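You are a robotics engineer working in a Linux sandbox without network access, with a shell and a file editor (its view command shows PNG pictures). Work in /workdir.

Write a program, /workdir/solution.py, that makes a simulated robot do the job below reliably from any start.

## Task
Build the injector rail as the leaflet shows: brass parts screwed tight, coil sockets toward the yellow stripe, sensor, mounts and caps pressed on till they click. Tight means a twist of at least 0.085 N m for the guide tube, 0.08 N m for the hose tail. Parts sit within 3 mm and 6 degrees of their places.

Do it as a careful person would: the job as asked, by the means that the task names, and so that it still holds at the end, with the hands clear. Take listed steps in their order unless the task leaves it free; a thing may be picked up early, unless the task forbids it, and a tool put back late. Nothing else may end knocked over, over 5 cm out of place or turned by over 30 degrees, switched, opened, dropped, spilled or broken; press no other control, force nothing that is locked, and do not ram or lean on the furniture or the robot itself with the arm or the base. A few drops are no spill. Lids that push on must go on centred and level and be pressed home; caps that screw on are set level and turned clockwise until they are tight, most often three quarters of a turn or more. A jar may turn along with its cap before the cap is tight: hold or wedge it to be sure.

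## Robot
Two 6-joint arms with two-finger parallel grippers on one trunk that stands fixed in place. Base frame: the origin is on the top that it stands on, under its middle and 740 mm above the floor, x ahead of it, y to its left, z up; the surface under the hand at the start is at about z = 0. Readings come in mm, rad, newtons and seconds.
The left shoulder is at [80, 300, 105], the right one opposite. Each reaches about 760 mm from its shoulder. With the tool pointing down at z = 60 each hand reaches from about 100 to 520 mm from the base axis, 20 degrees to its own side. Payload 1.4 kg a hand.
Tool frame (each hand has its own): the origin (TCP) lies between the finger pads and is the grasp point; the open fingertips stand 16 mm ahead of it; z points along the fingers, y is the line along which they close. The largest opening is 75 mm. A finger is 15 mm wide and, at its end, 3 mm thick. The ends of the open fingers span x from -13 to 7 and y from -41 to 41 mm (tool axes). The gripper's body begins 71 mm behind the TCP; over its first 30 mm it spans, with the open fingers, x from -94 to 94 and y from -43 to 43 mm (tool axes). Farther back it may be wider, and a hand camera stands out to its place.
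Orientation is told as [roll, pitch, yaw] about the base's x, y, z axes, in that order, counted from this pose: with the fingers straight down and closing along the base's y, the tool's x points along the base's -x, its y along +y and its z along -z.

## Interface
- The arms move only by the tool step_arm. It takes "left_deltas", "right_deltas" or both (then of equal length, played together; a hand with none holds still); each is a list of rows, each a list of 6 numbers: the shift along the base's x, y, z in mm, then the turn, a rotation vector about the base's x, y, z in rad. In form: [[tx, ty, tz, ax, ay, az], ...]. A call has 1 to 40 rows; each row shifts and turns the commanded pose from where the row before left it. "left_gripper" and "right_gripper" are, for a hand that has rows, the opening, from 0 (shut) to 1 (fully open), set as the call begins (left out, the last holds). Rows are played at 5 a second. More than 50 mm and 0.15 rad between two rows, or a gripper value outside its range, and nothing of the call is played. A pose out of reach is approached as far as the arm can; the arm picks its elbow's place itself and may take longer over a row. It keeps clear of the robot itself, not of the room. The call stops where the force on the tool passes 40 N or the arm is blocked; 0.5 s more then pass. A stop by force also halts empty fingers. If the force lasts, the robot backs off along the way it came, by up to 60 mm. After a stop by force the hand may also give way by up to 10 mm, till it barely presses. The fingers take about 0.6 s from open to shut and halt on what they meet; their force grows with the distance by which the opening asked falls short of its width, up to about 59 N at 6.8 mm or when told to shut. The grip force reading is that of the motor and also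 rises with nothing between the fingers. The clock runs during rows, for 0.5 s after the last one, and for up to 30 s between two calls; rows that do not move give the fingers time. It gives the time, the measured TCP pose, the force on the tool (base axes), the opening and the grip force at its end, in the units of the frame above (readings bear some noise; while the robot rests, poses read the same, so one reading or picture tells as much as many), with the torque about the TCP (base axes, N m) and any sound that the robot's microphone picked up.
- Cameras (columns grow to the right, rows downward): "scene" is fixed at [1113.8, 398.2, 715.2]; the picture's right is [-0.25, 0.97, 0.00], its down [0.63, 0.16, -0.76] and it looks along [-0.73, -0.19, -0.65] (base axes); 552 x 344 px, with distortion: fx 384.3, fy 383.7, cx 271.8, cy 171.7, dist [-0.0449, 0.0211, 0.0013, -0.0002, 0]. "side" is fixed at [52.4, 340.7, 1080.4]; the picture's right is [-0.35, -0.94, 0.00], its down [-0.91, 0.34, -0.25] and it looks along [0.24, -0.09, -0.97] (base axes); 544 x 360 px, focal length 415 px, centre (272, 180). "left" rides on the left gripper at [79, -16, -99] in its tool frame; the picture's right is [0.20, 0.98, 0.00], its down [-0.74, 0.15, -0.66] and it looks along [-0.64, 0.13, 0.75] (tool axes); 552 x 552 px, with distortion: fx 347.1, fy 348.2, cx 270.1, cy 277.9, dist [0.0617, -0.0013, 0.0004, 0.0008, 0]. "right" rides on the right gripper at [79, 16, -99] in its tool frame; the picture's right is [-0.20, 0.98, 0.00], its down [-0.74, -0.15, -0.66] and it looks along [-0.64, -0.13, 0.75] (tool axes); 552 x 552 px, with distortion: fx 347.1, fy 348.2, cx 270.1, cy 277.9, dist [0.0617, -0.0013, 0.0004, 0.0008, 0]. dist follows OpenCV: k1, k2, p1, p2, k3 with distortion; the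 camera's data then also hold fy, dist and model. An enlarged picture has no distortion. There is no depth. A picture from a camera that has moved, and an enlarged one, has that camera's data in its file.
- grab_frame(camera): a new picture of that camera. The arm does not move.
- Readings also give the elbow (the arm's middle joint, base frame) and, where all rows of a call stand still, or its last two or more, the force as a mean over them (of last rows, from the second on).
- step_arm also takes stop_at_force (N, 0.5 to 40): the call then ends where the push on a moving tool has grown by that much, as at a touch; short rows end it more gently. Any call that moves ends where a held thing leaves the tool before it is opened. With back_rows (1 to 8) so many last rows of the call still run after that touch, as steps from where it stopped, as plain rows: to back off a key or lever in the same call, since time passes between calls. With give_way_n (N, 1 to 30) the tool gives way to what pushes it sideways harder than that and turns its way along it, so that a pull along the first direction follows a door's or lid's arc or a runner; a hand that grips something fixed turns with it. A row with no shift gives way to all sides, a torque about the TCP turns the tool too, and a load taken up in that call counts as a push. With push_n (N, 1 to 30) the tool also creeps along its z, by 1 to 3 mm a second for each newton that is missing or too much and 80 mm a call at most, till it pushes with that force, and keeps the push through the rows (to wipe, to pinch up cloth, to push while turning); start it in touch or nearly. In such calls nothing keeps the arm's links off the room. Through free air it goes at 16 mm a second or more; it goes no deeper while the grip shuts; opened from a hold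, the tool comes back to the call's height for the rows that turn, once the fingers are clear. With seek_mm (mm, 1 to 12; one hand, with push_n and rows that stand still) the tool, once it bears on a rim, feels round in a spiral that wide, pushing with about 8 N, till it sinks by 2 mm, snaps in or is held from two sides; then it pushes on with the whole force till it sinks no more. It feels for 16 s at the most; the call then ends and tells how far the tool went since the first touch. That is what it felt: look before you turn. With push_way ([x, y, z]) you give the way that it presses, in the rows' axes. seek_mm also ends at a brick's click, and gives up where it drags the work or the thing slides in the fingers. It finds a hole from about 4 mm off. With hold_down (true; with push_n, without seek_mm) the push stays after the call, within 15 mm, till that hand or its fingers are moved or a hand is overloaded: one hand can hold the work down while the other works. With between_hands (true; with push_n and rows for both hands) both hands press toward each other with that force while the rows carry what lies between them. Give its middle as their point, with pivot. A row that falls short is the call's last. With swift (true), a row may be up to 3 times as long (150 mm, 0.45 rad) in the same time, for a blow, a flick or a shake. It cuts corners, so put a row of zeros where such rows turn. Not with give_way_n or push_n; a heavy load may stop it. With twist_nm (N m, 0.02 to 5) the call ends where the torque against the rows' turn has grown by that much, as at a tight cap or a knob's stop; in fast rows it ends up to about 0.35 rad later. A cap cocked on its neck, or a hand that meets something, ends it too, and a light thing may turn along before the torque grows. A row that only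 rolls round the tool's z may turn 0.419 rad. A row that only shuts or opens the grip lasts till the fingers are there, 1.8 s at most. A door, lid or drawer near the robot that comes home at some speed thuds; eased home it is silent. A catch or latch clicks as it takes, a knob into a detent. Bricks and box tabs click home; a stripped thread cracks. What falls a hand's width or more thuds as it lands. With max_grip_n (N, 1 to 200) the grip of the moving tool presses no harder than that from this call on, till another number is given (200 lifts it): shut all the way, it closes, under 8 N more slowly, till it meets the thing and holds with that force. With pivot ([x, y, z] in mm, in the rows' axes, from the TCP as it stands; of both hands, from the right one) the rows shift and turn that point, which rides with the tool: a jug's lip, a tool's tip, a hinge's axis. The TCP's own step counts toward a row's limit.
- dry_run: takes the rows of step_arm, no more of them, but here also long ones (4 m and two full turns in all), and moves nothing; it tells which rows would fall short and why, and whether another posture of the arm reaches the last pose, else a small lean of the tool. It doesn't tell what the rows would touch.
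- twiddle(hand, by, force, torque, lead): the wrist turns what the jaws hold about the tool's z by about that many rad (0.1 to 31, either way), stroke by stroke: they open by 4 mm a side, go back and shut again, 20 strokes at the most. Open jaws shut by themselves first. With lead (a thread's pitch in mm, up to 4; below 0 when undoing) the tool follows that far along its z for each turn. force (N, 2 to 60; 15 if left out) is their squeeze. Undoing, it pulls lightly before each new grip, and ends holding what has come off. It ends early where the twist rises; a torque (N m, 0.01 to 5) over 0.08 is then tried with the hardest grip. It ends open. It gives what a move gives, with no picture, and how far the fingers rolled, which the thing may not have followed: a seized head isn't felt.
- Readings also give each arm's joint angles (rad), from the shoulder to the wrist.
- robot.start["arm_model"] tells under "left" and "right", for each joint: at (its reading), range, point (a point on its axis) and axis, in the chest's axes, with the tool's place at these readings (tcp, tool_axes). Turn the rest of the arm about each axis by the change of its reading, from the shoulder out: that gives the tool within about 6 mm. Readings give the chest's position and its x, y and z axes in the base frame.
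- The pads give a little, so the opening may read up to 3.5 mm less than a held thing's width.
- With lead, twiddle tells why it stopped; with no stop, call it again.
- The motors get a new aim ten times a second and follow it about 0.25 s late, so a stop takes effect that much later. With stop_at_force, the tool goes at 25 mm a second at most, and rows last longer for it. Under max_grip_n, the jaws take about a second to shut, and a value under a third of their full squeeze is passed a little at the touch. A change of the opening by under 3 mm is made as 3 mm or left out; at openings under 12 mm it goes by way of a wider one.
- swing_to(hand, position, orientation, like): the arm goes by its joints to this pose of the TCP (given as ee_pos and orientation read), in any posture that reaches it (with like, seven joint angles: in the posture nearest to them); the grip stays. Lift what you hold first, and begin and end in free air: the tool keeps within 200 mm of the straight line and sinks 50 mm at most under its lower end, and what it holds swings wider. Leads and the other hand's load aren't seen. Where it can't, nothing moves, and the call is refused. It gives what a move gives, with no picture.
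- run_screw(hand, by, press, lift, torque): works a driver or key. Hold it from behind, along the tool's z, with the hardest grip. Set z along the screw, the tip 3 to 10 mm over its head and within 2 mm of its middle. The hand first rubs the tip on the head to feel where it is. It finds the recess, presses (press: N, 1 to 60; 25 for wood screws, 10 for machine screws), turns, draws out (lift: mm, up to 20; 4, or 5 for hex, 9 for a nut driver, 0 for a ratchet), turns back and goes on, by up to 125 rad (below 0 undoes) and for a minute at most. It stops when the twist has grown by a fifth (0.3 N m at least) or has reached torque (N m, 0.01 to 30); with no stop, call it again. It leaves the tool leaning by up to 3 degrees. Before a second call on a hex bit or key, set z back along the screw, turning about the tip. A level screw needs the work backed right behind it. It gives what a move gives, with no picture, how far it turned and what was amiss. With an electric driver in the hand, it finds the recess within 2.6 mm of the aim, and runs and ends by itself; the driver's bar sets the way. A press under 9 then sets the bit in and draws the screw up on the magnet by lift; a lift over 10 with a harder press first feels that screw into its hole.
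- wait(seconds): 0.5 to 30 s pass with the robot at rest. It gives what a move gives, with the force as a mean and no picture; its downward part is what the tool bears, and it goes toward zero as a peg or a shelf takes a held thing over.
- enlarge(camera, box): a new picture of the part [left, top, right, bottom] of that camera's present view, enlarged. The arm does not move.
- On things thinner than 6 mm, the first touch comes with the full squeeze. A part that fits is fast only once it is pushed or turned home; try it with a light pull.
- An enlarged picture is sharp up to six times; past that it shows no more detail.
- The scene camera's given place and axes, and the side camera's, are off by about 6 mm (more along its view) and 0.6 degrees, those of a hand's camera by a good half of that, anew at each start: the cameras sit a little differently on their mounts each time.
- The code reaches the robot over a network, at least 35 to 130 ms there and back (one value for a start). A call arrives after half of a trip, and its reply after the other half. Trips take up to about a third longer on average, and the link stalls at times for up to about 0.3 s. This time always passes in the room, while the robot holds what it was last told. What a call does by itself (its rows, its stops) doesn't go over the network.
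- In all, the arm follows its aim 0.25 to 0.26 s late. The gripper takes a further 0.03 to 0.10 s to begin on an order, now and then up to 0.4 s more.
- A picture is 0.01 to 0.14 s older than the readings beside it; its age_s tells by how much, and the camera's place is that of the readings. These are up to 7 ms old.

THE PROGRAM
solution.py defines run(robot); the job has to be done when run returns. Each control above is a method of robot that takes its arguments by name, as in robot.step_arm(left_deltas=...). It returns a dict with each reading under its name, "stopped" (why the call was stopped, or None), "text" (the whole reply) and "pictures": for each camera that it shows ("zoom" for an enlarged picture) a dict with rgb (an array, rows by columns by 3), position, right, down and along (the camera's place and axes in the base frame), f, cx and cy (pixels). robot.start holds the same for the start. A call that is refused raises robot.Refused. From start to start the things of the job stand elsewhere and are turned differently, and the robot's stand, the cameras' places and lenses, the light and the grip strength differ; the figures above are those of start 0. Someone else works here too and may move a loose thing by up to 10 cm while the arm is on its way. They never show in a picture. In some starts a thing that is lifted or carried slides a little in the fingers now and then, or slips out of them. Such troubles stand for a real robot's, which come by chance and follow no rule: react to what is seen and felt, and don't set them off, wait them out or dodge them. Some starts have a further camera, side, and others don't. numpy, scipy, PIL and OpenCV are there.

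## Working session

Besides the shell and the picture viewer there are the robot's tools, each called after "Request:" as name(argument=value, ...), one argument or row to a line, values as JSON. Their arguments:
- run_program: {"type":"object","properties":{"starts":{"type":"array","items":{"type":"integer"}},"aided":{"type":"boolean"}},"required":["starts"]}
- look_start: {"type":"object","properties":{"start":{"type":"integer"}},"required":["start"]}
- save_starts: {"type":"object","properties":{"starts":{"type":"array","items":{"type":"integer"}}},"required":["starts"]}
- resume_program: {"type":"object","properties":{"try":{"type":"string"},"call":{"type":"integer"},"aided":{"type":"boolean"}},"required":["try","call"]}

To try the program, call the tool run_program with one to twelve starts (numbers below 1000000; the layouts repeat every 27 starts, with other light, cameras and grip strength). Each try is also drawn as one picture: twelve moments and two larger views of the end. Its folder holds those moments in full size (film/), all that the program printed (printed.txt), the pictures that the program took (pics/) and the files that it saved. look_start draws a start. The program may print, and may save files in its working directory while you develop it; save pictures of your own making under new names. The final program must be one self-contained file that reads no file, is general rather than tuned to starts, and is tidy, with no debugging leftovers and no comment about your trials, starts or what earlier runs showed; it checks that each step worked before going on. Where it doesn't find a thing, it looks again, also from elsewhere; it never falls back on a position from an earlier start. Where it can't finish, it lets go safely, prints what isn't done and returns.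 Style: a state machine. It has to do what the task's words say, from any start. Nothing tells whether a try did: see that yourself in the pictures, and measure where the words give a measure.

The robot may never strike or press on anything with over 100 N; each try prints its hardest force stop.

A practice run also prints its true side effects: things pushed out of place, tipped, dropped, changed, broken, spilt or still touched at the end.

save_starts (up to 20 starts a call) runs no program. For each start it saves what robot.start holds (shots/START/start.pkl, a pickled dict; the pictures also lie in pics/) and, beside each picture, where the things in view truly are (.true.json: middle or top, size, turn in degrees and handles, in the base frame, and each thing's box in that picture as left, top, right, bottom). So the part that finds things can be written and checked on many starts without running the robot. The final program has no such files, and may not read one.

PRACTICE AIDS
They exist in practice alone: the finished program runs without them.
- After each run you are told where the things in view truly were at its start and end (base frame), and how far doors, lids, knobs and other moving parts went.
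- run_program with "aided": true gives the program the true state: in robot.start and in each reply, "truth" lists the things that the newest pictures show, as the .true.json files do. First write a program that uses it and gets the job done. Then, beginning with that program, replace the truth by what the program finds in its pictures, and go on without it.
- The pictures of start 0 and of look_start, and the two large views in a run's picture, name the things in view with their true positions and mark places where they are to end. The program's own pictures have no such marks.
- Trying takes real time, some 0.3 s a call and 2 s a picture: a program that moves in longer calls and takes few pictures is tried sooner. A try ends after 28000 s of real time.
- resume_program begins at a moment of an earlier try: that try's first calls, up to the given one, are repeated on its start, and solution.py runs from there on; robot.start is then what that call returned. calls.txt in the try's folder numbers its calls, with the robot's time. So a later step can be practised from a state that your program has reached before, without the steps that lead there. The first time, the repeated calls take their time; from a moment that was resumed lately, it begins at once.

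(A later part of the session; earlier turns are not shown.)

```bash
cd /workdir && wc -l src/*.py dev/*.py && cat src/a_geo.py src/b_parts.py
```

```text
   174 src/a_geo.py
    96 src/b_models.py
    72 src/b_parts.py
   225 src/c_vision.py
   184 src/d_calib.py
   194 src/d_find.py
   158 src/e_room.py
   151 src/f_arm.py
   112 src/g_bench.py
   206 src/h_plan.py
   156 src/i_eyes.py
   377 src/j_job.py
    24 dev/L.py
    22 dev/cal3.py
    18 dev/det1.py
    27 dev/det2.py
    22 dev/dims.py
    45 dev/dims2.py
    18 dev/dims3.py
    34 dev/dims4.py
    11 dev/err2.py
    29 dev/err3.py
    37 dev/errfit.py
    23 dev/errmodel.py
    29 dev/exp_cal.py
    55 dev/exp_cal2.py
    44 dev/exp_env.py
    26 dev/exp_fric.py
    22 dev/exp_survey.py
    98 dev/hooks.py
    58 dev/kin0.py
    24 dev/leaf.py
    58 dev/mock.py
    31 dev/plan1.py
    12 dev/plot_fric.py
   115 dev/railfit.py
    15 dev/stats.py
    27 dev/stats2.py
    31 dev/vis0.py
     9 dev/x1.py
    42 dev/x2.py
    18 dev/x3.py
  3129 total
import itertools
import math

import cv2
import numpy as np
from scipy.spatial import ConvexHull

DEG = math.pi / 180
UP = np.array([0.0, 0.0, 1.0])
HANDS = ("left", "right")


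# ------------------------------------------------------------------ geometry

def rx(a):
    c, s = math.cos(a), math.sin(a)
    return np.array([[1, 0, 0], [0, c, -s], [0, s, c]])


def ry(a):
    c, s = math.cos(a), math.sin(a)
    return np.array([[c, 0, s], [0, 1, 0], [-s, 0, c]])


def rz(a):
    c, s = math.cos(a), math.sin(a)
    return np.array([[c, -s, 0], [s, c, 0], [0, 0, 1]])


def turn(vector):
    return cv2.Rodrigues(np.asarray(vector, float))[0]


def turn_vector(R):
    axis = np.array([R[2, 1] - R[1, 2], R[0, 2] - R[2, 0], R[1, 0] - R[0, 1]]) / 2
    sine, cosine = math.sqrt(axis @ axis), (R[0, 0] + R[1, 1] + R[2, 2] - 1) / 2
    if sine < 1e-4:
        return axis if cosine > 0 else cv2.Rodrigues(np.ascontiguousarray(R))[0].ravel()
    return axis * math.atan2(sine, cosine) / sine


def pose(R=None, p=(0, 0, 0)):
    T = np.eye(4)
    T[:3, 3] = p
    if R is not None:
        T[:3, :3] = R
    return T


def shift(x=0.0, y=0.0, z=0.0):
    return pose(p=(x, y, z))


def flat(x, y, yaw):
    return pose(rz(yaw), (x, y, 0))


def heading(T):
    return math.atan2(T[1, 0], T[0, 0])


def inv(T):
    return pose(T[:3, :3].T, -T[:3, :3].T @ T[:3, 3])


def apply(T, points):
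    return np.asarray(points, float) @ T[:3, :3].T + T[:3, 3]


def small(d):
    """The pose that shifts by d[:3] and turns by d[3:]."""
    return pose(turn(d[3:]), d[:3])


def gap(A, B):
    """The six numbers d with A @ small(d) = B."""
    D = inv(A) @ B
    return np.concatenate([D[:3, 3], turn_vector(D[:3, :3])])


def between(A, B, mm, rad):
    """Even steps from one pose to another, none longer than given."""
    d = gap(A, B)
    n = max(1, math.ceil(max(norm(d[:3]) / mm, norm(d[3:]) / rad)))
    return [A @ small(d * (i + 1) / n) for i in range(n)]


def adjoint(T):
    """Carries a small motion in the frame T over to the frame that T is given in."""
    A = np.zeros((6, 6))
    A[:3, :3] = A[3:, 3:] = T[:3, :3]
    A[:3, 3:] = np.cross(T[:3, 3], T[:3, :3].T).T
    return A


def spread(mm, degrees):
    """The covariance of a pose from its standard deviations."""
    return np.diag(np.concatenate([np.ones(3) * mm, np.ones(3) * degrees * DEG]) ** 2)


def norm(v):
    return float(np.linalg.norm(v))


def angle(a, b):
    return math.acos(np.clip(np.dot(a, b) / norm(a) / norm(b), -1, 1))


def wrap(a):
    return (a + math.pi) % (2 * math.pi) - math.pi


# ---------------------------------------------------------------- kinematics

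DOWN = np.diag([-1.0, 1.0, -1.0])
SIDE = {"left": 1, "right": -1}
UPPER_ARM, FOREARM, FOREARM_BEND, WRIST_LINK = 264.0, 252.24, 0.2402, 74.0
WRIST_TO_TCP = np.array([44.0, 0.0, 166.3])
JOINT_LOW = np.array([-2.58, -1.536, 0.035, -1.536, -1.536, -2.059])
JOINT_HIGH = np.array([2.58, 2.059, 3.054, 1.536, 1.536, 2.059])


def arm_base(hand):
    return np.array([60.0, 300.0 * SIDE[hand], 105.0])


def skeleton(q, hand):
    """Shoulder, elbow, wrist pitch and wrist yaw joints, and the tool's pose."""
    c, s = math.cos(q[0]), math.sin(q[0])
    pitch = q[1] + q[2] + q[3]
    r, z, joints = 20.0, 105.0, []
    for length, a in ((0, 0), (UPPER_ARM, q[1]), (FOREARM, q[1] + q[2] - FOREARM_BEND), (WRIST_LINK, pitch)):
        r, z = r + length * math.sin(a), z + length * math.cos(a)
        joints.append((60 + r * c, 300 * SIDE[hand] + r * s, z))
    R = rz(q[0]) @ ry(pitch) @ rx(-q[4]) @ rz(-q[5])
    return joints, pose(R, R @ WRIST_TO_TCP + joints[3])


def forward(q, hand):
    return skeleton(q, hand)[1]


def inverse(T, hand):
    """The joint angles for a tool pose, elbow up, or None beyond the arm's length."""
    R = T[:3, :3]
    wrist = T[:3, 3] - R @ WRIST_TO_TCP - arm_base(hand)
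    swing = math.atan2(wrist[1], wrist[0])
    A = rz(-swing) @ R
    yaw = math.asin(min(1.0, max(-1.0, A[1, 2])))
    pitch = math.atan2(A[0, 2], A[2, 2]) % (2 * math.pi)
    B = (ry(pitch) @ rx(-yaw)).T @ A
    r = math.hypot(wrist[0], wrist[1]) - 20 - WRIST_LINK * math.sin(pitch)
    z = wrist[2] - WRIST_LINK * math.cos(pitch)
    c = (r * r + z * z - UPPER_ARM ** 2 - FOREARM ** 2) / (2 * UPPER_ARM * FOREARM)
    if abs(c) > 1:
        return None
    bend = math.acos(c)
    shoulder = math.atan2(r, z) - math.atan2(FOREARM * math.sin(bend), UPPER_ARM + FOREARM * c)
    elbow = bend + FOREARM_BEND
    return np.array([swing, shoulder, elbow, pitch - shoulder - elbow, yaw, -math.atan2(B[1, 0], B[0, 0])])


def joint_room(q):
    """How far the joint nearest to its end still is from it."""
    if q is None:
        return -1.0
    return min((q - JOINT_LOW).min(), (JOINT_HIGH - q).min(), q[2] - FOREARM_BEND - 0.1)


def read_pose(reading, hand):
    roll, pitch, yaw = reading[hand + "_orientation"]
    return pose(rz(yaw) @ ry(pitch) @ rx(roll) @ DOWN, reading[hand + "_ee_pos"])


def nut(z0, z1):
    """The brass parts' hexagon, with a flat toward +x."""
    paint, points = rod("brass", 13.3, z0, z1, sides=6)
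    return paint, np.array(points) @ rz(30 * DEG).T


TILTS = {"upright": 0, "lying": 90, "inverted": 180}


class Kind:
    """A sort of part. Its frame has the origin in its foot and z along its axis.

    radius and grips: the radius and the heights at which the fingers take it;
    stances: how it can rest, with the tilt of its axis.
    """

    def __init__(self, name, paint, solids, radius, grips, stances):
        self.name, self.paint, self.model = name, paint, Model(solids)
        self.radius, self.grips = radius, grips
        self.length = self.model.points[:, 2].max()
        self.stances = {}
        for stance, tilt in stances.items():
            T = pose(ry(tilt * DEG)) @ shift(z=-self.length / 2)
            self.stances[stance] = shift(z=-apply(T, self.model.points)[:, 2].min()) @ T


PLUNGER = Kind("plunger", "steel",
               [lathe("steel", [(2.4, 6), (25, 6), (25.8, 5.2)]), rod("red", 5.9, 0, 2.4), hole("shine", 5.2, 25.8)],
               6, (19, 22), {"upright": 0, "lying": 90, "inverted": 180})
TUBE = Kind("guide tube", "brass",
            [nut(0, 11.8), lathe("brass", [(11.8, 8.5), (38.8, 8.5), (40.2, 7.1)]),
             lathe("brass", [(40.2, 3.5), (47.2, 3.5), (48, 2.7)])],
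            8.5, (30, 33), {"lying": 97.3, "upright": 0})
TAIL = Kind("hose tail", "brass", [nut(0, 14.3), lathe("brass", [(14.3, 5.3), (22, 6.3), (33, 6.3), (40, 5)])],
            6.3, (29, 32), {"lying": 104, "upright": 0})
SENSOR = Kind("sensor", "green",
              [lathe("brass", [(0, 3.3), (0.7, 4), (10.8, 4)]), rod("green", 9, 10.8, 29.3),
               rod("black", 6.5, 29.3, 37)],
              9, (22,), {"lying": 90, "inverted": 180})
MOUNT = Kind("mount", "blue",
             [lathe("blue", [(0, 10), (14, 10), (15, 9)]), rod("steel", 8.9, 15, 15.8), rod("steel", 2.4, 15.8, 25)],
             10, (11, 14), {"lying": 90, "upright": 0})
COIL = Kind("coil", "orange",
            [rod("steel", 15, 0, 1.6), rod("orange", 14.9, 1.6, 25.2), rod("steel", 15, 25.2, 26.8),
             hole("orange", 8.7, 26.8), box("black", (12, 27), (-7.8, 7.8), (10.2, 23))],
            15, (20, 23), {"upright": 0})
CAP = Kind("cap", "black", [lathe("black", [(0, 11.5), (14, 11.5), (15, 10.5)])],
           11.5, (11.5, 14), {"upright": 0, "lying": 90})
KINDS = (PLUNGER, TUBE, TAIL, SENSOR, MOUNT, COIL, CAP)


class Slot:
    """A part's place on the rail, with the height of its foot when home, set on loosely, and meeting its seat."""

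    def __init__(self, kind, x, y, home, rest, entry, fastening=None, needs=None):
        self.kind, self.rest, self.entry, self.fastening, self.needs = kind, rest, entry, fastening, needs
        self.pose = self.seen = pose(rz(math.pi), (x, y, home))
        self.filled = self.fast = self.done = False
        self.effort = 0


def assembly():
    """The slots, in the leaflet's order."""
    plungers = [Slot(PLUNGER, SEAT_X, y, 38, 38, 45) for y in SEAT_YS]
    tubes = [Slot(TUBE, SEAT_X, y, 38, 42, 64, "screw", under) for y, under in zip(SEAT_YS, plungers)]
    fittings = [Slot(MOUNT, PEG_X, y, 26, 30, 34, "press") for y in (-END_Y, END_Y)]
    fittings += [Slot(SENSOR, SEAT_X, -END_Y, 40, 45, 50, "press"), Slot(TAIL, SEAT_X, END_Y, 38, 42, 45, "screw")]
    coils = [Slot(COIL, SEAT_X, y, 50, 50, 86, None, under) for y, under in zip(SEAT_YS, tubes)]
    caps = [Slot(CAP, SEAT_X, y, 78, 82, 86, "press", under) for y, under in zip(SEAT_YS, coils)]
    return plungers + tubes + fittings + coils + caps
```

```bash
cd /workdir && cat src/j_job.py
```

```text
# ------------------------------------------------------------------- the job

MOST_EFFORT = 24
THREAD = 8 * math.pi
TIGHT_TWIST = 0.1
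PROOF_TURN = 30 * DEG


def centred(kind, held):
    """A part's pose in the tool's frame after the closing fingers have centred and squared it."""
    axis = held[:3, 2]
    point = apply(held, (0, 0, -(held[:3, 3] - [0, 0, PAD]) @ axis))
    square = turn(np.cross(axis, axis * [1, 0, 1] / norm(axis * [1, 0, 1])))
    return pose(square, point * [1, 0, 1]) @ shift(*-point) @ held


class Job:
    """The state machine. Each state is a method that returns the next state."""

    def __init__(self, robot):
        self.robot, self.calibration = robot, Calibration(robot.start)
        self.arms = [Arm(robot, hand, self.calibration) for hand in HANDS]
        self.bench = Bench(self.calibration, self.arms)
        self.eyes = Eyes(self.bench)
        self.slot = self.part = self.move = self.held = self.aimed = self.taken_at = None
        self.offset, self.reviews = np.eye(4), 0

    def run(self):
        state = self.start
        while state:
            try:
                state = state()
            except (Trouble, self.robot.Refused) as trouble:
                print("Trouble:", trouble)
                state = self.recover

    # Helpers

    def use(self, arm):
        for other in self.arms:
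            if other is not arm and not other.parked:
                self.eyes.travel(other, park_posture(other.hand))
                other.parked = True
        self.arm = arm
        return arm

    def spend(self, effort):
        """Counts the work on the present slot, so that it can't go on for ever."""
        self.slot.effort += effort
        if self.slot.effort > MOST_EFFORT:
            raise Trouble("too many attempts at the " + self.slot.kind.name)

    def wake(self, arm):
        """Gets an arm ready that has not worked yet, and takes in what it sees."""
        views = self.eyes.survey(self.use(arm))
        for view in sorted(views, key=lambda view: -rail_marks_shown(view, self.calibration)):
            sight_rail(view, self.calibration)
        views += self.eyes.calibrate(arm)
        self.bench.update([self.bench.prepare(view) for view in views])

    def carry(self, T):
        self.eyes.travel(self.arm, self.arm.solve(T, 0), load=load_balls(self.part.kind, self.held))
        if not self.holding():
            raise Trouble("lost the " + self.part.kind.name)

    def holding(self):
        return self.held is not None and self.arm.width > 2 * self.part.kind.radius - 5

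    def tool_for(self, target):
        """The tool's pose that brings the held part to a pose, given for the grasp as it was planned."""
        spin = 0 if self.part.kind is COIL else heading(inv(self.held) @ self.move.grasp.held)
        return inv(self.offset) @ target @ inv(self.held @ pose(rz(spin)))

    def foot(self):
        return (self.offset @ self.arm.pose @ self.held)[:3, 3]

    def upright(self, yaw, z):
        return pose(rz(yaw) @ DOWN, (*self.slot.pose[:2, 3], z))

    def free_yaws(self, z, width):
        """The yaws at which the tool can stand upright over the slot, as {yaw: posture}, clockwise in order."""
        space = Space(self.arm, self.bench.blocks(self.arm, [self.slot]), width)
        postures = {yaw: self.arm.solve(self.upright(yaw, z), 0.1) for yaw in np.arange(0, 360, 5) * DEG}
        free = [(yaw, q) for yaw, q in postures.items() if q is not None and space.room(q) > 0.5
                and self.arm.solve(self.upright(yaw, z + 30), 0.02) is not None]
        if not free:
            raise Trouble("no room over the " + self.slot.kind.name)
        return dict(sorted(free, key=lambda pair: -pair[1][5]))

    def come_down(self, yaw, z, width):
        arm, T = self.arm, self.upright(yaw, z)
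        self.eyes.travel(arm, arm.solve(shift(z=30) @ T, 0), width)
        arm.settle(shift(z=30) @ T, 2.0, tries=2)
        arm.slide(T, 8)
        arm.settle(T, 1.0, tries=3)

    def arc(self, first, last, z):
        yaws = np.linspace(first, last, math.ceil(abs(last - first) / 0.135) + 2)[1:]
        return [self.arm.aim_at(self.upright(yaw, z)) for yaw in yaws]

    def stroke(self, first, sweep, z, width, pushing=False, **options):
        """Grips the part in the slot, turns it clockwise, lets go and turns back. Gives the turn and any stop."""
        arm = self.arm
        arm.settle(self.upright(first, z), 1.0, tries=3)
        arm.grip(0)
        if arm.width < 2 * self.slot.kind.radius - 5:
            raise Trouble("the fingers missed the " + self.slot.kind.name)
        aims = self.arc(first, first - sweep, z)
        stopped = arm.push(2, aims, **options) if pushing else arm.play(aims, **options)
        turned = sweep / 2 + wrap(first - sweep / 2 - heading(arm.pose[:3, :3] @ DOWN))
        arm.grip(width)
        arm.play(self.arc(first - turned, first, z))
        return turned, stopped

    # States

    def start(self):
        for arm in self.arms:
            arm.follow([arm.q, np.array([arm.q[0], -0.1, 1.45, 1.45, 0, 0])], 0)
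        self.arms[1].follow([self.arms[1].q, park_posture("right")])
        self.arms[1].parked = True
        views = self.eyes.survey(self.arm)
        if not find_rail(views, self.calibration):
            return None
        self.bench.leaflet = Plan([self.bench.prepare(view) for view in views]).leaflet()
        views += self.eyes.calibrate(self.arm)
        self.bench.leaflet = None
        self.bench.leaflet = Plan([self.bench.prepare(view) for view in views]).leaflet()
        self.bench.update([self.bench.prepare(view) for view in views])
        return self.choose_slot

    def choose_slot(self):
        for self.slot in self.bench.slots:
            slot = self.slot
            if not slot.done and slot.effort <= MOST_EFFORT and (slot.needs is None or slot.needs.done):
                return self.check if slot.filled else self.find
        return self.review if self.reviews < 1 else self.finish

    def find(self):
        parts = [part for part in self.bench.parts if part.kind is self.slot.kind]
        if not parts:
            return self.search
        self.spend(0.3)
        part = max(parts, key=lambda part: part.score - part.setbacks - norm(part.centre - self.arm.shoulder) / 3000)
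        arm = self.use(min((arm for arm in self.arms if arm.calibrated),
                           key=lambda arm: norm(arm.shoulder - part.centre) - 200 * (arm is self.arm)))
        part.setbacks += 1
        self.eyes.go_to_see(arm, part.centre)
        view, _ = self.eyes.look(arm)
        self.bench.forget(part)
        self.bench.update([view])
        self.part = next((other for other in self.bench.parts
                          if other.kind is part.kind and norm(other.centre - part.centre) < 25), None)
        if self.part is None:
            return self.find
        self.part.setbacks = part.setbacks
        return self.plan

    def search(self):
        self.spend(6)
        asleep = [arm for arm in self.arms if not arm.calibrated]
        self.bench.update([self.bench.prepare(view) for view in self.eyes.survey(self.use(self.arms[0]))])
        if asleep and not any(part.kind is self.slot.kind for part in self.bench.parts):
            self.wake(asleep[0])
        return self.find

    def plan(self):
        self.spend(1)
        arms = [arm for arm in self.arms if arm.calibrated]
        for group, margin in ((arms, 4.0), (self.arms, 4.0), (self.arms, 1.5)):
            self.move = Planner(self.bench, group, self.part, self.slot, margin).next_move()
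            if self.move and not self.move.arm.calibrated:
                self.wake(self.move.arm)
                return self.find
            if self.move:
                return self.pick
        raise Trouble("no way to take the " + self.part.kind.name)

    def pick(self):
        arm, grasp, kind = self.use(self.move.arm), self.move.grasp, self.part.kind
        self.aimed = self.part.place @ grasp.tool
        self.eyes.travel(arm, arm.solve(shift(z=PICK_HOVER) @ self.aimed, 0), self.move.opening)
        found = self.eyes.loose_part(arm, self.part)
        if found is None:
            self.aimed = None
            return self.find
        turned = found if directed(kind, found.stance) else self.part
        T = self.taken_at = pose(turned.place[:3, :3], found.place[:3, 3]) @ grasp.tool
        arm.slide(shift(z=PICK_HOVER - 10) @ T)
        arm.settle(shift(z=PICK_HOVER - 10) @ T, 2.0, tries=2)
        arm.slide(T, 8)
        if arm.settle(T, 1.0, tries=3) > 6:
            raise Trouble("the hand didn't get to the " + kind.name)
        self.held, self.offset = centred(kind, inv(arm.pose) @ found.pose), np.eye(4)
        arm.grip(0)
        arm.slide(shift(z=PICK_HOVER + 12 * (found.place[2, 3] > 20)) @ T, 10)
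        if not self.holding():
            raise Trouble("missed the " + kind.name)
        self.bench.forget(self.part)
        self.aimed, held = self.move.goal, self.eyes.held_part(arm, kind, self.held)
        self.held = self.held if held is None else held
        return self.align if self.move.into else self.set_down

    def set_down(self):
        arm, move, T = self.arm, self.move, self.move.goal
        if move.result.stance != self.part.stance:
            T = self.tool_for(resting(self.part.kind, T @ move.grasp.held))
        self.carry(shift(z=PICK_HOVER) @ T)
        arm.slide(shift(z=6) @ T, 10)
        arm.slide(T, 3)
        arm.settle(T, 1.0, tries=2)
        arm.grip(move.opening)
        self.bench.parts.append(move.result)
        self.part, self.held, self.aimed = move.result, None, None
        arm.rise(PICK_HOVER)
        return self.plan if move.grasp.square else self.find

    def align(self):
        arm, slot, kind = self.arm, self.slot, self.slot.kind

        def over(height):
            return self.tool_for(shift(z=slot.entry + height - slot.pose[2, 3]) @ self.move.goal @ self.move.grasp.held)
        self.carry(over(2 * SEAT_HOVER + 4))
        arm.slide(over(SEAT_HOVER), 6)
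        for _ in range(4):
            view, rail = self.eyes.look(arm, [(kind.model, arm.pose @ self.held)])
            held = self.eyes.held_part(arm, kind, self.held, None if kind is COIL else view)
            self.offset = self.offset if rail is None else inv(rail.pose) @ inv(view.camera)
            self.held = self.held if held is None else held
            miss = norm(self.foot()[:2] - slot.pose[:2, 3])
            arm.slide(over(SEAT_HOVER - 3), 4)
            arm.settle(over(SEAT_HOVER - 3), 0.5, self.held[:3, 3], 5)
            if miss < 2.5:
                break
        if not self.holding():
            raise Trouble("lost the " + kind.name)
        return self.insert

    def insert(self):
        arm, slot = self.arm, self.slot
        stuck, arm.snapped = min((slot.rest + slot.entry) / 2, slot.rest + 6) - 1.5, False
        arm.push(3, rows=10)
        if self.foot()[2] > stuck:
            arm.push(6, rows=3, seek_mm=4)
        if not self.holding():
            raise Trouble("lost the " + slot.kind.name)
        if self.foot()[2] > stuck + 3:
            arm.rise(slot.entry + SEAT_HOVER - self.foot()[2])
            self.spend(4)
            return self.align
        slot.filled, slot.fast, slot.seen = True, arm.snapped, shift(z=slot.rest - slot.pose[2, 3]) @ slot.pose
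        return self.let_go

    def let_go(self):
        arm = self.arm
        arm.slide(arm.pose, 5)
        arm.grip(2 * self.slot.kind.radius + LET_GO)
        self.held = self.aimed = None
        arm.rise(45)
        return self.check

    def check(self):
        slot, used = self.slot, []
        self.spend(1)
        seen = self.eyes.seated_part(self.arm, slot) if norm(self.arm.pose[:3, 3] - slot.pose[:3, 3]) < 120 else None
        while seen is None and len(used) < 2:
            self.eyes.go_to_see(self.arm, slot.pose[:3, 3] + 10 * UP, avoid=used)
            used.append(self.arm.q)
            seen = self.eyes.seated_part(self.arm, slot)
        if seen is None:
            slot.filled = False
            raise Trouble("the %s is not in its place" % slot.kind.name)
        slot.seen, d = seen, gap(slot.pose, seen)
        if slot.fastening == "screw" and not (slot.fast and d[2] < 2):
            return self.screw
        if slot.fastening == "press" and not slot.fast:
            return self.press
        if slot.kind is COIL and abs(d[5]) > 2.5 * DEG:
            return self.turn_coil
        slot.done = True
        return self.choose_slot

    def screw(self):
        slot, kind = self.slot, self.slot.kind
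        self.spend(2)
        width, z = 2 * kind.radius + 11, slot.pose[2, 3] + kind.grips[-1] + PAD + 3
        yaws = list(self.free_yaws(z, width))
        runs = [list(run) for _, run in itertools.groupby(enumerate(yaws), lambda p: round(p[1] / 5 / DEG + p[0]) % 72)]
        run = max(runs, key=len)
        first, sweep, left = run[0][1], (len(run) - 1) * 5 * DEG, THREAD + 0.3
        self.come_down(first, z, width)
        for count in range(math.ceil(THREAD / max(sweep, 1.0)) + 6):
            turned, stopped = self.stroke(first, min(sweep, left), z, width, count == 0, twist_nm=TIGHT_TWIST)
            left -= turned
            if stopped or left < 0.2:
                before = self.eyes.seated_part(self.arm, slot)
                self.stroke(first, PROOF_TURN, z, width)
                after = self.eyes.seated_part(self.arm, slot)
                slot.fast = (before is not None and after is not None
                             and abs(wrap(6 * (heading(after) - heading(before)))) < 6 * 12 * DEG)
                if slot.fast:
                    break
                left = max(left - PROOF_TURN, 1.6)
        self.arm.rise(40)
        return self.check

    def press(self):
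        arm, slot = self.arm, self.slot
        self.spend(2)
        z = slot.seen[2, 3] + slot.kind.length + 16 + 4
        postures = self.free_yaws(z, 0)
        self.come_down(min(postures, key=lambda yaw: abs(postures[yaw][5]) + abs(postures[yaw][5] - arm.q[5])), z, 0)
        arm.snapped = False
        for force in (5, 11, 17, 23, 29):
            if arm.push(force, rows=4) or arm.snapped:
                break
        slot.fast = arm.snapped or force == 29
        arm.rise(35)
        return self.check

    def turn_coil(self):
        slot = self.slot
        self.spend(2)
        width, z = 2 * COIL.radius + LET_GO, slot.seen[2, 3] + COIL.grips[-1] + PAD
        postures, error = self.free_yaws(z, width), wrap(heading(slot.seen) - heading(slot.pose))
        yaw = min(postures, key=lambda yaw: abs(math.sin(yaw - error)) + 0.01 * abs(postures[yaw][5]))
        self.come_down(yaw, z, width)
        self.arm.grip(0)
        error += wrap(yaw - heading(self.arm.pose[:3, :3] @ DOWN))
        self.arm.play(self.arc(yaw, yaw - error, z))
        self.arm.grip(width)
        self.arm.rise(45)
        return self.check

    def recover(self):
        arm = self.arm
        if self.slot is None:
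            return None
        self.slot.effort += 2
        if self.aimed is not None:
            self.bench.failed_poses.append(self.aimed)
        try:
            if self.holding():
                arm.rise(20)
                self.carry(shift(z=PICK_HOVER) @ self.taken_at)
                arm.slide(self.taken_at, 6)
                self.bench.parts.append(self.part)
        except (Trouble, self.robot.Refused) as trouble:
            print("Trouble:", trouble)
        self.held = self.aimed = None
        try:
            arm.grip(min(arm.width + 12, FULL_WIDTH))
            if arm.pose[2, 3] < 130:
                arm.rise(45)
        except (Trouble, self.robot.Refused) as trouble:
            print("Trouble:", trouble)
        return self.choose_slot

    def review(self):
        self.reviews += 1
        for slot in self.bench.slots:
            slot.done &= slot.kind is not COIL
        return self.choose_slot

    def finish(self):
        self.slot = None
        for slot in self.bench.slots:
            if not slot.done:
                print("Not done: the %s at %+d mm along the rail" % (slot.kind.name, slot.pose[1, 3]))
        self.use(None)


def run(robot):
    Job(robot).run()
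```

```bash
cd /workdir && cat src/e_room.py src/f_arm.py src/g_bench.py
```

```text
# ----------------------------------------------------------------- obstacles

def block(T, x, y, z, radius=0.0):
    """An obstacle: a box in the frame T, grown sideways by a radius."""
    low, high = np.array([x, y, z], float).T
    return inv(T @ pose(p=(low + high) / 2)), (high - low) / 2, radius


def pillar(x, y, radius, top, bottom=0.0):
    return block(np.eye(4), (x, x), (y, y), (bottom, top), radius)


def blocks_of(model, T):
    """Obstacles that stand for a model's solids."""
    blocks = []
    for corners, centre, half in zip(model.corners, model.centres, (np.ptp(c, axis=0) / 2 for c in model.corners)):
        if half[2] > 0.5:
            radius = half[:2].max() if len(corners) > 8 else 0.0
            half = half * [0, 0, 1] if radius else half
            blocks.append(block(T, *zip(centre - half, centre + half), radius))
    return blocks


def distances(blocks, points):
    """Each point's distance from the nearest of some obstacles."""
    if not blocks:
        return np.full(len(points), np.inf)
    T, half, radius = (np.array(column) for column in zip(*blocks))
    d = np.abs(points @ T[:, :3, :3].transpose(0, 2, 1) + T[:, None, :3, 3]) - half[:, None]
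    side = (np.hypot(np.maximum(d[..., 0], 0), np.maximum(d[..., 1], 0))
            + np.minimum(np.maximum(d[..., 0], d[..., 1]), 0) - radius[:, None])
    outside = np.hypot(np.maximum(side, 0), np.maximum(d[..., 2], 0))
    return (outside + np.minimum(np.maximum(side, d[..., 2]), 0)).min(0)


def finger_balls():
    sections = [(16, -4.8, 2.5, 2), (9, -11, 3.4, 3), (2, -17.5, 4.3, 3), (-5, -24, 5.1, 4), (-12, -30, 6, 4),
                (-22, -39, 10, 4), (-32, -48, 14, 4), (-43, -66, 18, 5), (-49, -88, 21, 6), (-64, -93, 22, 6)]
    return np.array([(x, y, z, 0) for z, back, thick, n in sections
                     for x in np.linspace(back, 4.8, n) for y in (0, thick)])


FINGER_BALLS = finger_balls()
PALM_BALLS = np.array([(x, y, -68, 12) for x in np.linspace(-82, -6, 4) for y in np.linspace(-37, 37, 4)]
                      + [(-44, 0, z, 32) for z in (-100, -135, -166)] + [(-80, 0, -92, 18)]
                      + [(x, 0, -102, 8) for x in (0, 20, 40, 60)])


def tool_balls(hand, width):
    """Balls (x, y, z, radius) that stand for the hand, in the tool frame."""
    finger = FINGER_BALLS + [0, width / 2, 0, 0]
    return np.concatenate([finger, finger * [1, -1, 1, 1], PALM_BALLS, [(81, -16 * SIDE[hand], -101, 19)]])


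def link_balls(q, hand):
    """Balls that stand for the arm between the shoulder and the hand."""
    shoulder, elbow, pitch, yaw = (np.array(p) for p in skeleton(q, hand)[0])
    motor = yaw - 55 * rz(q[0]) @ ry(q[1] + q[2] + q[3])[:, 0]
    centres = [*np.linspace(shoulder, elbow, 6)[1:], *np.linspace(elbow, pitch, 6)[1:], motor]
    return np.column_stack([centres, [40] * 5 + [45] * 4 + [40, 36]])


def load_balls(kind, held):
    """Balls that stand for a part at a pose in the tool frame."""
    model = kind.model
    radii = [max(np.ptp(corners, axis=0)) / 2 for corners in model.corners]
    return np.column_stack([apply(held, model.centres), radii])


class Space:
    """What one arm, with a given opening and load, has to keep clear of."""

    def __init__(self, arm, blocks, width, load=()):
        self.hand, self.base, self.blocks = arm.hand, arm.base, blocks
        self.balls = np.concatenate([tool_balls(arm.hand, width), np.reshape(load, (-1, 4))])
        self.centres = np.array([inv(T)[:3, 3] for T, _, _ in blocks])
        self.radii = np.array([norm(half) + radius for _, half, radius in blocks])

    def near(self, point, reach):
        close = np.linalg.norm(self.centres - point, axis=1) < self.radii + reach
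        return [self.blocks[i] for i in np.flatnonzero(close)]

    def room(self, q, tips_on_table=False):
        """The least clearance in this posture, up to 40 mm."""
        T, links = self.base @ forward(q, self.hand), link_balls(q, self.hand)
        links[:, :3] = apply(self.base, links[:, :3])
        points, radii = apply(T, self.balls[:, :3]), self.balls[:, 3]
        above = points[:, 2] - radii
        if tips_on_table:
            above = above[self.balls[:, 2] < -20]
        coarse = radii > 0
        own = np.linalg.norm(points[coarse, None] - links[:5, :3], axis=2) - radii[coarse, None] - links[:5, 3]
        hand = distances(self.near(apply(T, (-15, 0, -70)), 175), points) - radii
        arm = distances(self.near(links[7, :3], 260), links[3:, :3]) - links[3:, 3]
        return min(40.0, above.min(), hand.min(), arm.min(), own.min() + 10)

    def is_clear(self, route, margin, ends):
        """Whether a route keeps the margin; near the ends, given as (place, room), it needs no more than they have."""
        for a, b in zip(route, route[1:]):
            n = math.ceil(np.abs((b - a) * [500, 500, 450, 260, 190, 110]).sum() / 14) + 1
            for share in sorted(np.linspace(0, 1, n + 1), key=lambda s: abs(s - 0.5)):
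                q = a + (b - a) * share
                tcp = forward(q, self.hand)[:3, 3]
                if self.room(q) < min(margin, *(room + 0.25 * norm(tcp - place) for place, room in ends)):
                    return False
        return True

    def raised(self, q, height):
        """A posture like q with the hand that much higher, tilted outward where the wrist needs it."""
        T = forward(q, self.hand)
        for tilt in np.arange(0, 50, 7) * DEG:
            for back in (0, 0.6):
                R = rz(q[0]) @ ry(-tilt) @ rz(-q[0]) @ T[:3, :3]
                up = inverse(pose(R, T[:3, 3] + rz(q[0]) @ [-back * height, 0, height]), self.hand)
                if joint_room(up) > 0.04:
                    return up
        return q

    def arches(self, start, goal):
        """Routes from start to goal that go higher and higher."""
        yield [start, goal]
        low = [forward(q, self.hand)[2, 3] for q in (start, goal)]
        for level in (65, 90, 115, 140, 170, 210):
            a, b = (self.raised(q, max(0.0, level - z)) for q, z in zip((start, goal), low))
            yield [start, a, b, goal]
            yield [start, a, self.raised((a + b) / 2, 45), b, goal]
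        a, b = (self.raised(q, max(0.0, 130 - z)) for q, z in zip((start, goal), low))
        for high in ((-0.3, 1.65, 1.45), (-0.6, 1.8, 1.45)):
            folded = [np.array([q[0], *high, 0, q[5]]) for q in (start, goal)]
            yield [start, a, *folded, b, goal]
            yield [start, *folded, goal]

    def detour(self, start, goal, margin, ends):
        """A route through random postures, grown from both ends."""
        trees, random = ([[start]], [[goal]]), np.random.default_rng(0)
        for _ in range(400):
            tree = trees[random.integers(2)]
            q = np.clip(tree[random.integers(len(tree))][-1] + random.normal(0, 0.4, 6) * random.random(),
                        JOINT_LOW + 0.1, JOINT_HIGH - 0.1)
            if joint_room(q) > 0.05 and self.room(q) > margin:
                nearest = [min(tree, key=lambda branch: norm(branch[-1] - q)) for tree in trees]
                joined = [self.is_clear([branch[-1], q], margin, ends) for branch in nearest]
                if all(joined):
                    return nearest[0] + [q] + nearest[1][::-1]
                if any(joined):
                    trees[joined.index(True)].append(nearest[joined.index(True)] + [q])
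        return None

    def route(self, start, goal):
        """Postures that lead from start to goal, as low as the things between them allow; or None."""
        ends = [(forward(q, self.hand)[:3, 3], self.room(q) - 1.5) for q in (start, goal)]
        for margin in (16, 8):
            for route in self.arches(start, goal):
                if self.is_clear(route, margin, ends):
                    return route
        return self.detour(start, goal, 8, ends) or self.detour(start, goal, 3, ends)


# ---------------------------------------------------------------------- arms

FULL_WIDTH = 75.0
GIVE = 1.3  # mm by which the arm yields to a newton


class Trouble(Exception):
    """A step did not work out."""


class Arm:
    """Moves one arm. Poses and postures are true ones, as far as the calibration knows them."""

    def __init__(self, robot, hand, calibration):
        self.robot, self.hand, self.calibration = robot, hand, calibration
        self.reading = robot.start
        self.command = read_pose(self.reading, hand)
        self.table, self.calibrated, self.parked, self.snapped = None, False, False, False

    @property
    def read_q(self):
        q = inverse(read_pose(self.reading, self.hand), self.hand)
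        if joint_room(q) > -0.1:
            return q
        j, s = self.reading[self.hand + "_joint angles"], SIDE[self.hand]
        return np.array([-s * j[0], j[1], j[3], j[4], s * (j[5] - math.pi / 2), s * j[6]])

    @property
    def q(self):
        return self.read_q + self.calibration.joint_error(self.hand, self.read_q)

    @property
    def base(self):
        return self.calibration.base(self.hand)

    @property
    def shoulder(self):
        return apply(self.base, arm_base(self.hand))

    @property
    def pose(self):
        return self.base @ forward(self.q, self.hand)

    @property
    def width(self):
        return self.reading[self.hand + "_gripper_width"]

    def to_read(self, q):
        return q - self.calibration.joint_error(self.hand, q)

    def room_at(self, q):
        return -1.0 if q is None else min(joint_room(self.to_read(q)), joint_room(q) + 0.03)

    def solve(self, T, margin=0.05):
        q = inverse(inv(self.base) @ T, self.hand)
        return q if self.room_at(q) > margin else None

    def aim(self, q):
        return forward(np.clip(self.to_read(q), JOINT_LOW + 0.012, JOINT_HIGH - 0.012), self.hand)

    def note(self, reading, trust):
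        """Takes in a reply. The command is drawn toward the measured pose by some share, or more when far off."""
        self.reading = reading
        self.snapped |= "snap" in reading["text"] or "click" in reading["text"]
        d = gap(self.command, read_pose(reading, self.hand))
        if reading.get("stopped") or "out of reach" in reading["text"]:
            trust = 1.0
        elif trust:
            trust = max(trust, 1 - 3.5 / (norm(d[:3]) + 1e-9))
        self.command = self.command @ small(trust * d)

    def play(self, aims, width=None, trust=0.25, **options):
        """Plays poses, given as the readings would have them. Gives the reason for a stop, if there was one."""
        aims = [T for A, B in zip([self.command, *aims], aims) for T in between(A, B, 45, 0.145)]
        if width is not None:
            options[self.hand + "_gripper"] = float(np.clip(width / FULL_WIDTH, 0, 1))
        for first in range(0, len(aims), 40):
            rows = options[self.hand + "_deltas"] = []
            for T in aims[first:first + 40]:
                step = (*(T[:3, 3] - self.command[:3, 3]), *turn_vector(T[:3, :3] @ self.command[:3, :3].T))
                rows.append([float(x) for x in step])
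                self.command = T
            self.note(self.robot.step_arm(**options), trust)
            if self.reading.get("stopped"):
                break
        return self.reading.get("stopped")

    def follow(self, route, width=None):
        """Goes through some postures, gently at the start and at the end."""
        route = [self.q, *route[1:]]
        dense = [a + (b - a) * s for a, b in zip(route, route[1:]) for s in np.linspace(0, 1, 30)]
        aims = [self.aim(q) for q in dense]
        steps = [gap(A, B) for A, B in zip(aims, aims[1:])]
        rows = np.cumsum([0] + [max(norm(d[:3]) / 36, norm(d[3:]) / 0.115) + 1e-6 for d in steps])
        n = math.ceil(rows[-1]) + 1
        pace = np.cumsum([min(1.0, (i + 1) / 2, (n - i) / 2) for i in range(n)])
        at = pace / pace[-1] * rows[-1]
        postures = np.column_stack([np.interp(at, rows, column) for column in np.transpose(dense)])
        aims = [self.aim(q) for q in postures]
        stopped = self.play(aims + aims[-1:], width)
        if stopped:
            raise Trouble("the arm was stopped: " + stopped)

    def aim_at(self, T):
        q = inverse(inv(self.base) @ T, self.hand)
        if q is None:
            raise Trouble("a pose is out of reach")
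        return self.aim(q)

    def slide(self, T, step=12.0, width=None):
        """Goes straight to a pose."""
        stopped = self.play(between(self.command, self.aim_at(T), step, 0.008 * step), width)
        if stopped:
            raise Trouble("the arm was stopped: " + stopped)

    def settle(self, T, tolerance, point=(0, 0, 12), tries=6):
        """Corrects until a point of the tool is that near to its place; along the tool twice that will do."""
        for attempt in range(tries + 1):
            miss = (apply(self.pose, point) - apply(T, point)) @ T[:3, :3]
            if norm(miss * [1, 1, 0.5]) < tolerance * (1 + 0.08 * attempt) or attempt == tries:
                return norm(miss)
            self.command = self.command @ small(0.3 * gap(self.command, read_pose(self.reading, self.hand)))
            self.slide(T, 6)

    def push(self, force, aims=None, rows=5, **options):
        """Pushes straight down. The command then lies beyond the tool by as much as the arm yields."""
        way = (self.aim_at(shift(z=-5) @ self.pose) - self.aim_at(self.pose))[:3, 3]
        way /= norm(way)
        stopped = self.play(aims or [self.command] * rows, trust=1.0, push_n=force, push_way=way.tolist(), **options)
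        borne = np.clip(-way @ self.reading[self.hand + "_contact_force"], 0, 40)
        self.command = shift(*way * GIVE * borne * (not stopped)) @ self.command
        return stopped

    def grip(self, width):
        self.play([self.command], width, 0.0)

    def rise(self, height, width=None):
        """Goes straight up, by less where the arm's reach ends."""
        for share in (1.0, 0.6, 0.3):
            T = shift(z=height * share) @ self.pose
            if self.solve(T, 0) is not None:
                self.slide(T, 10, width)
                self.settle(T, 4.0, tries=2)
                break

    def picture(self, box=None):
        if box is None:
            return self.robot.grab_frame(camera=self.hand)["pictures"][self.hand]
        return self.robot.enlarge(camera=self.hand, box=box)["pictures"]["zoom"]


# --------------------------------------------------------------------- bench

BENCH_HALF_WIDTH = 520.0
FLOORS = {"brass": 0.1, "blue": 0.12, "green": 0.1, "orange": 0.04, "black": 0.25, "steel": 0.012}
LEAST_SCORE = {"brass": 0.4, "blue": 0.4, "green": 0.35, "orange": 0.35, "black": 0.45, "steel": 0.3}


class Bench:
    """What is known to be where, in the rail's frame."""

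    def __init__(self, calibration, arms):
        self.calibration, self.arms = calibration, arms
        self.slots, self.parts, self.leaflet, self.failed_poses = assembly(), [], None, []

    def fitted(self, without=()):
        return [(slot.kind.model, slot.seen) for slot in self.slots if slot.filled and slot not in without]

    def fixtures(self, without=()):
        return [(RAIL, np.eye(4)), (HOLDER, np.eye(4)), *self.fitted(without)]

    def robot_blocks(self):
        stand = self.calibration.stand()
        uprights = [(0, 0, 30, 1200), (0, 0, 55, 45)] + [(*arm_base(hand)[:2], 48, 140) for hand in HANDS]
        return [block(stand, (x, x), (y, y), (0, top), radius) for x, y, radius, top in uprights]

    def parked_balls(self, arm):
        q = park_posture(arm.hand)
        balls = np.concatenate([link_balls(q, arm.hand), [(*apply(forward(q, arm.hand), (-20, 0, -70)), 110)]])
        return np.column_stack([apply(arm.base, balls[:, :3]), balls[:, 3]])

    def tall_blocks(self, arm):
        """The robot with its other arm parked, the leaflet and the neighbours' benches."""
        blocks = self.robot_blocks()
        for other in self.arms:
            if other is not arm:
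                blocks += [pillar(x, y, r, z + r, z - r) for x, y, z, r in self.parked_balls(other)]
        if self.leaflet is None:
            blocks.append(block(np.eye(4), (170, 500), (-330, 330), (0, 280)))
        else:
            blocks.append(block(self.leaflet @ pose(ry(27 * DEG)), (-3, 40), (-218, 218), (0, 300)))
            blocks.append(block(self.leaflet, (75, 200), (-218, 218), (0, 150)))
            blocks.append(block(self.leaflet, (30, 200), (-218, 218), (0, 60)))
        for side in (1, -1):
            beyond = sorted((side * BENCH_HALF_WIDTH, side * 1200))
            blocks += [block(np.eye(4), (-150, 0), beyond, (0, 90)), block(np.eye(4), (0, 500), beyond, (0, 290))]
        return blocks

    def blocks(self, arm, without=()):
        things = self.fixtures(without) + [(part.kind.model, part.pose) for part in self.parts if part not in without]
        return self.tall_blocks(arm) + [b for model, T in things for b in blocks_of(model, T)]

    def prepare(self, view):
        """Gives a view its camera's pose, and marks where it shows the open table."""
        view.camera = self.calibration.camera(view)
        things = [(RAIL, np.eye(4)), *self.fitted()] + ([] if self.leaflet is None else [(LEAFLET, self.leaflet)])
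        solids = [apply(T, corners) for model, T in things for corners in model.corners]
        for T, half, radius in self.robot_blocks():
            solids.append(apply(inv(T), rod("", radius, -half[2], half[2], sides=12)[1]))
        view.open = view.valid & ~view.cover(solids, inv(view.camera), round(view.f / 170))
        return view

    def detect(self, views):
        """The parts that some views show."""
        plan, found = Plan(views), []
        for paint, floor in FLOORS.items():
            for x, y in plan.peaks(paint, floor)[:60]:
                point = np.array([x, y, 0.0])
                taken = any(norm(part.centre[:2] - point[:2]) < part.kind.radius + 11 for part in found)
                on_holder = distances(blocks_of(HOLDER, np.eye(4)), point[None])[0] < 5
                if abs(y) > BENCH_HALF_WIDTH - 15 or taken or on_holder and paint in ("steel", "black"):
                    continue
                part = identify(views, point, paint)
                if part and part.score > LEAST_SCORE[paint] and not any(overlap(part, other) for other in found):
                    found.append(part)
        return found

    def update(self, views):
        """Takes in what some views show: parts that have come, moved or gone."""
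        found = self.detect(views)
        for part in self.parts:
            if not any(overlap(part, other) for other in found):
                again = identify(views, part.place[:3, 3], part.kind.paint)
                if again is None or again.score > LEAST_SCORE[part.kind.paint] / 2:
                    found.append(part)
        self.parts = found

    def forget(self, part):
        self.parts = [other for other in self.parts if other is not part]

    def free_spots(self, arms, toward, without):
        """A few places on the table with room around them, in easy reach of some arms, the best first."""
        points = np.array([(x, y, 2.0) for x in range(-240, 241, 20) for y in range(-420, 421, 20)])
        plates = [block(arm.base @ shift(*arm_base(arm.hand)[:2]), (-40, 40), (-105, 105), (0, 4)) for arm in self.arms]
        room = distances(self.blocks(arms[0], without), points)
        score = np.minimum(room, 85) - np.linalg.norm(points[:, :2] - toward[:2], axis=1) / 14
        score -= np.maximum(150 - distances(self.tall_blocks(arms[0]), points + 140 * UP), 0) * 0.5
        score[(room < 35) | (distances(plates, points) < 30)] = -np.inf
        for arm in arms:
            reach = np.linalg.norm(points[:, :2] - arm.shoulder[:2], axis=1)
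            score -= np.maximum(np.abs(reach - 310) - 70, 0) * 0.7
        spots = []
        while len(spots) < 7 and score.max() > -100:
            spots.append(points[score.argmax(), :2])
            score[np.linalg.norm(points[:, :2] - spots[-1], axis=1) < 75] = -np.inf
        return spots


def overlap(a, b):
    reach = [part.kind.radius + (10 if part.kind is COIL else 2) for part in (a, b)]
    return norm(a.centre[:2] - b.centre[:2]) < (sum(reach) if a.kind.paint != b.kind.paint else 2 * min(reach) - 4)
```

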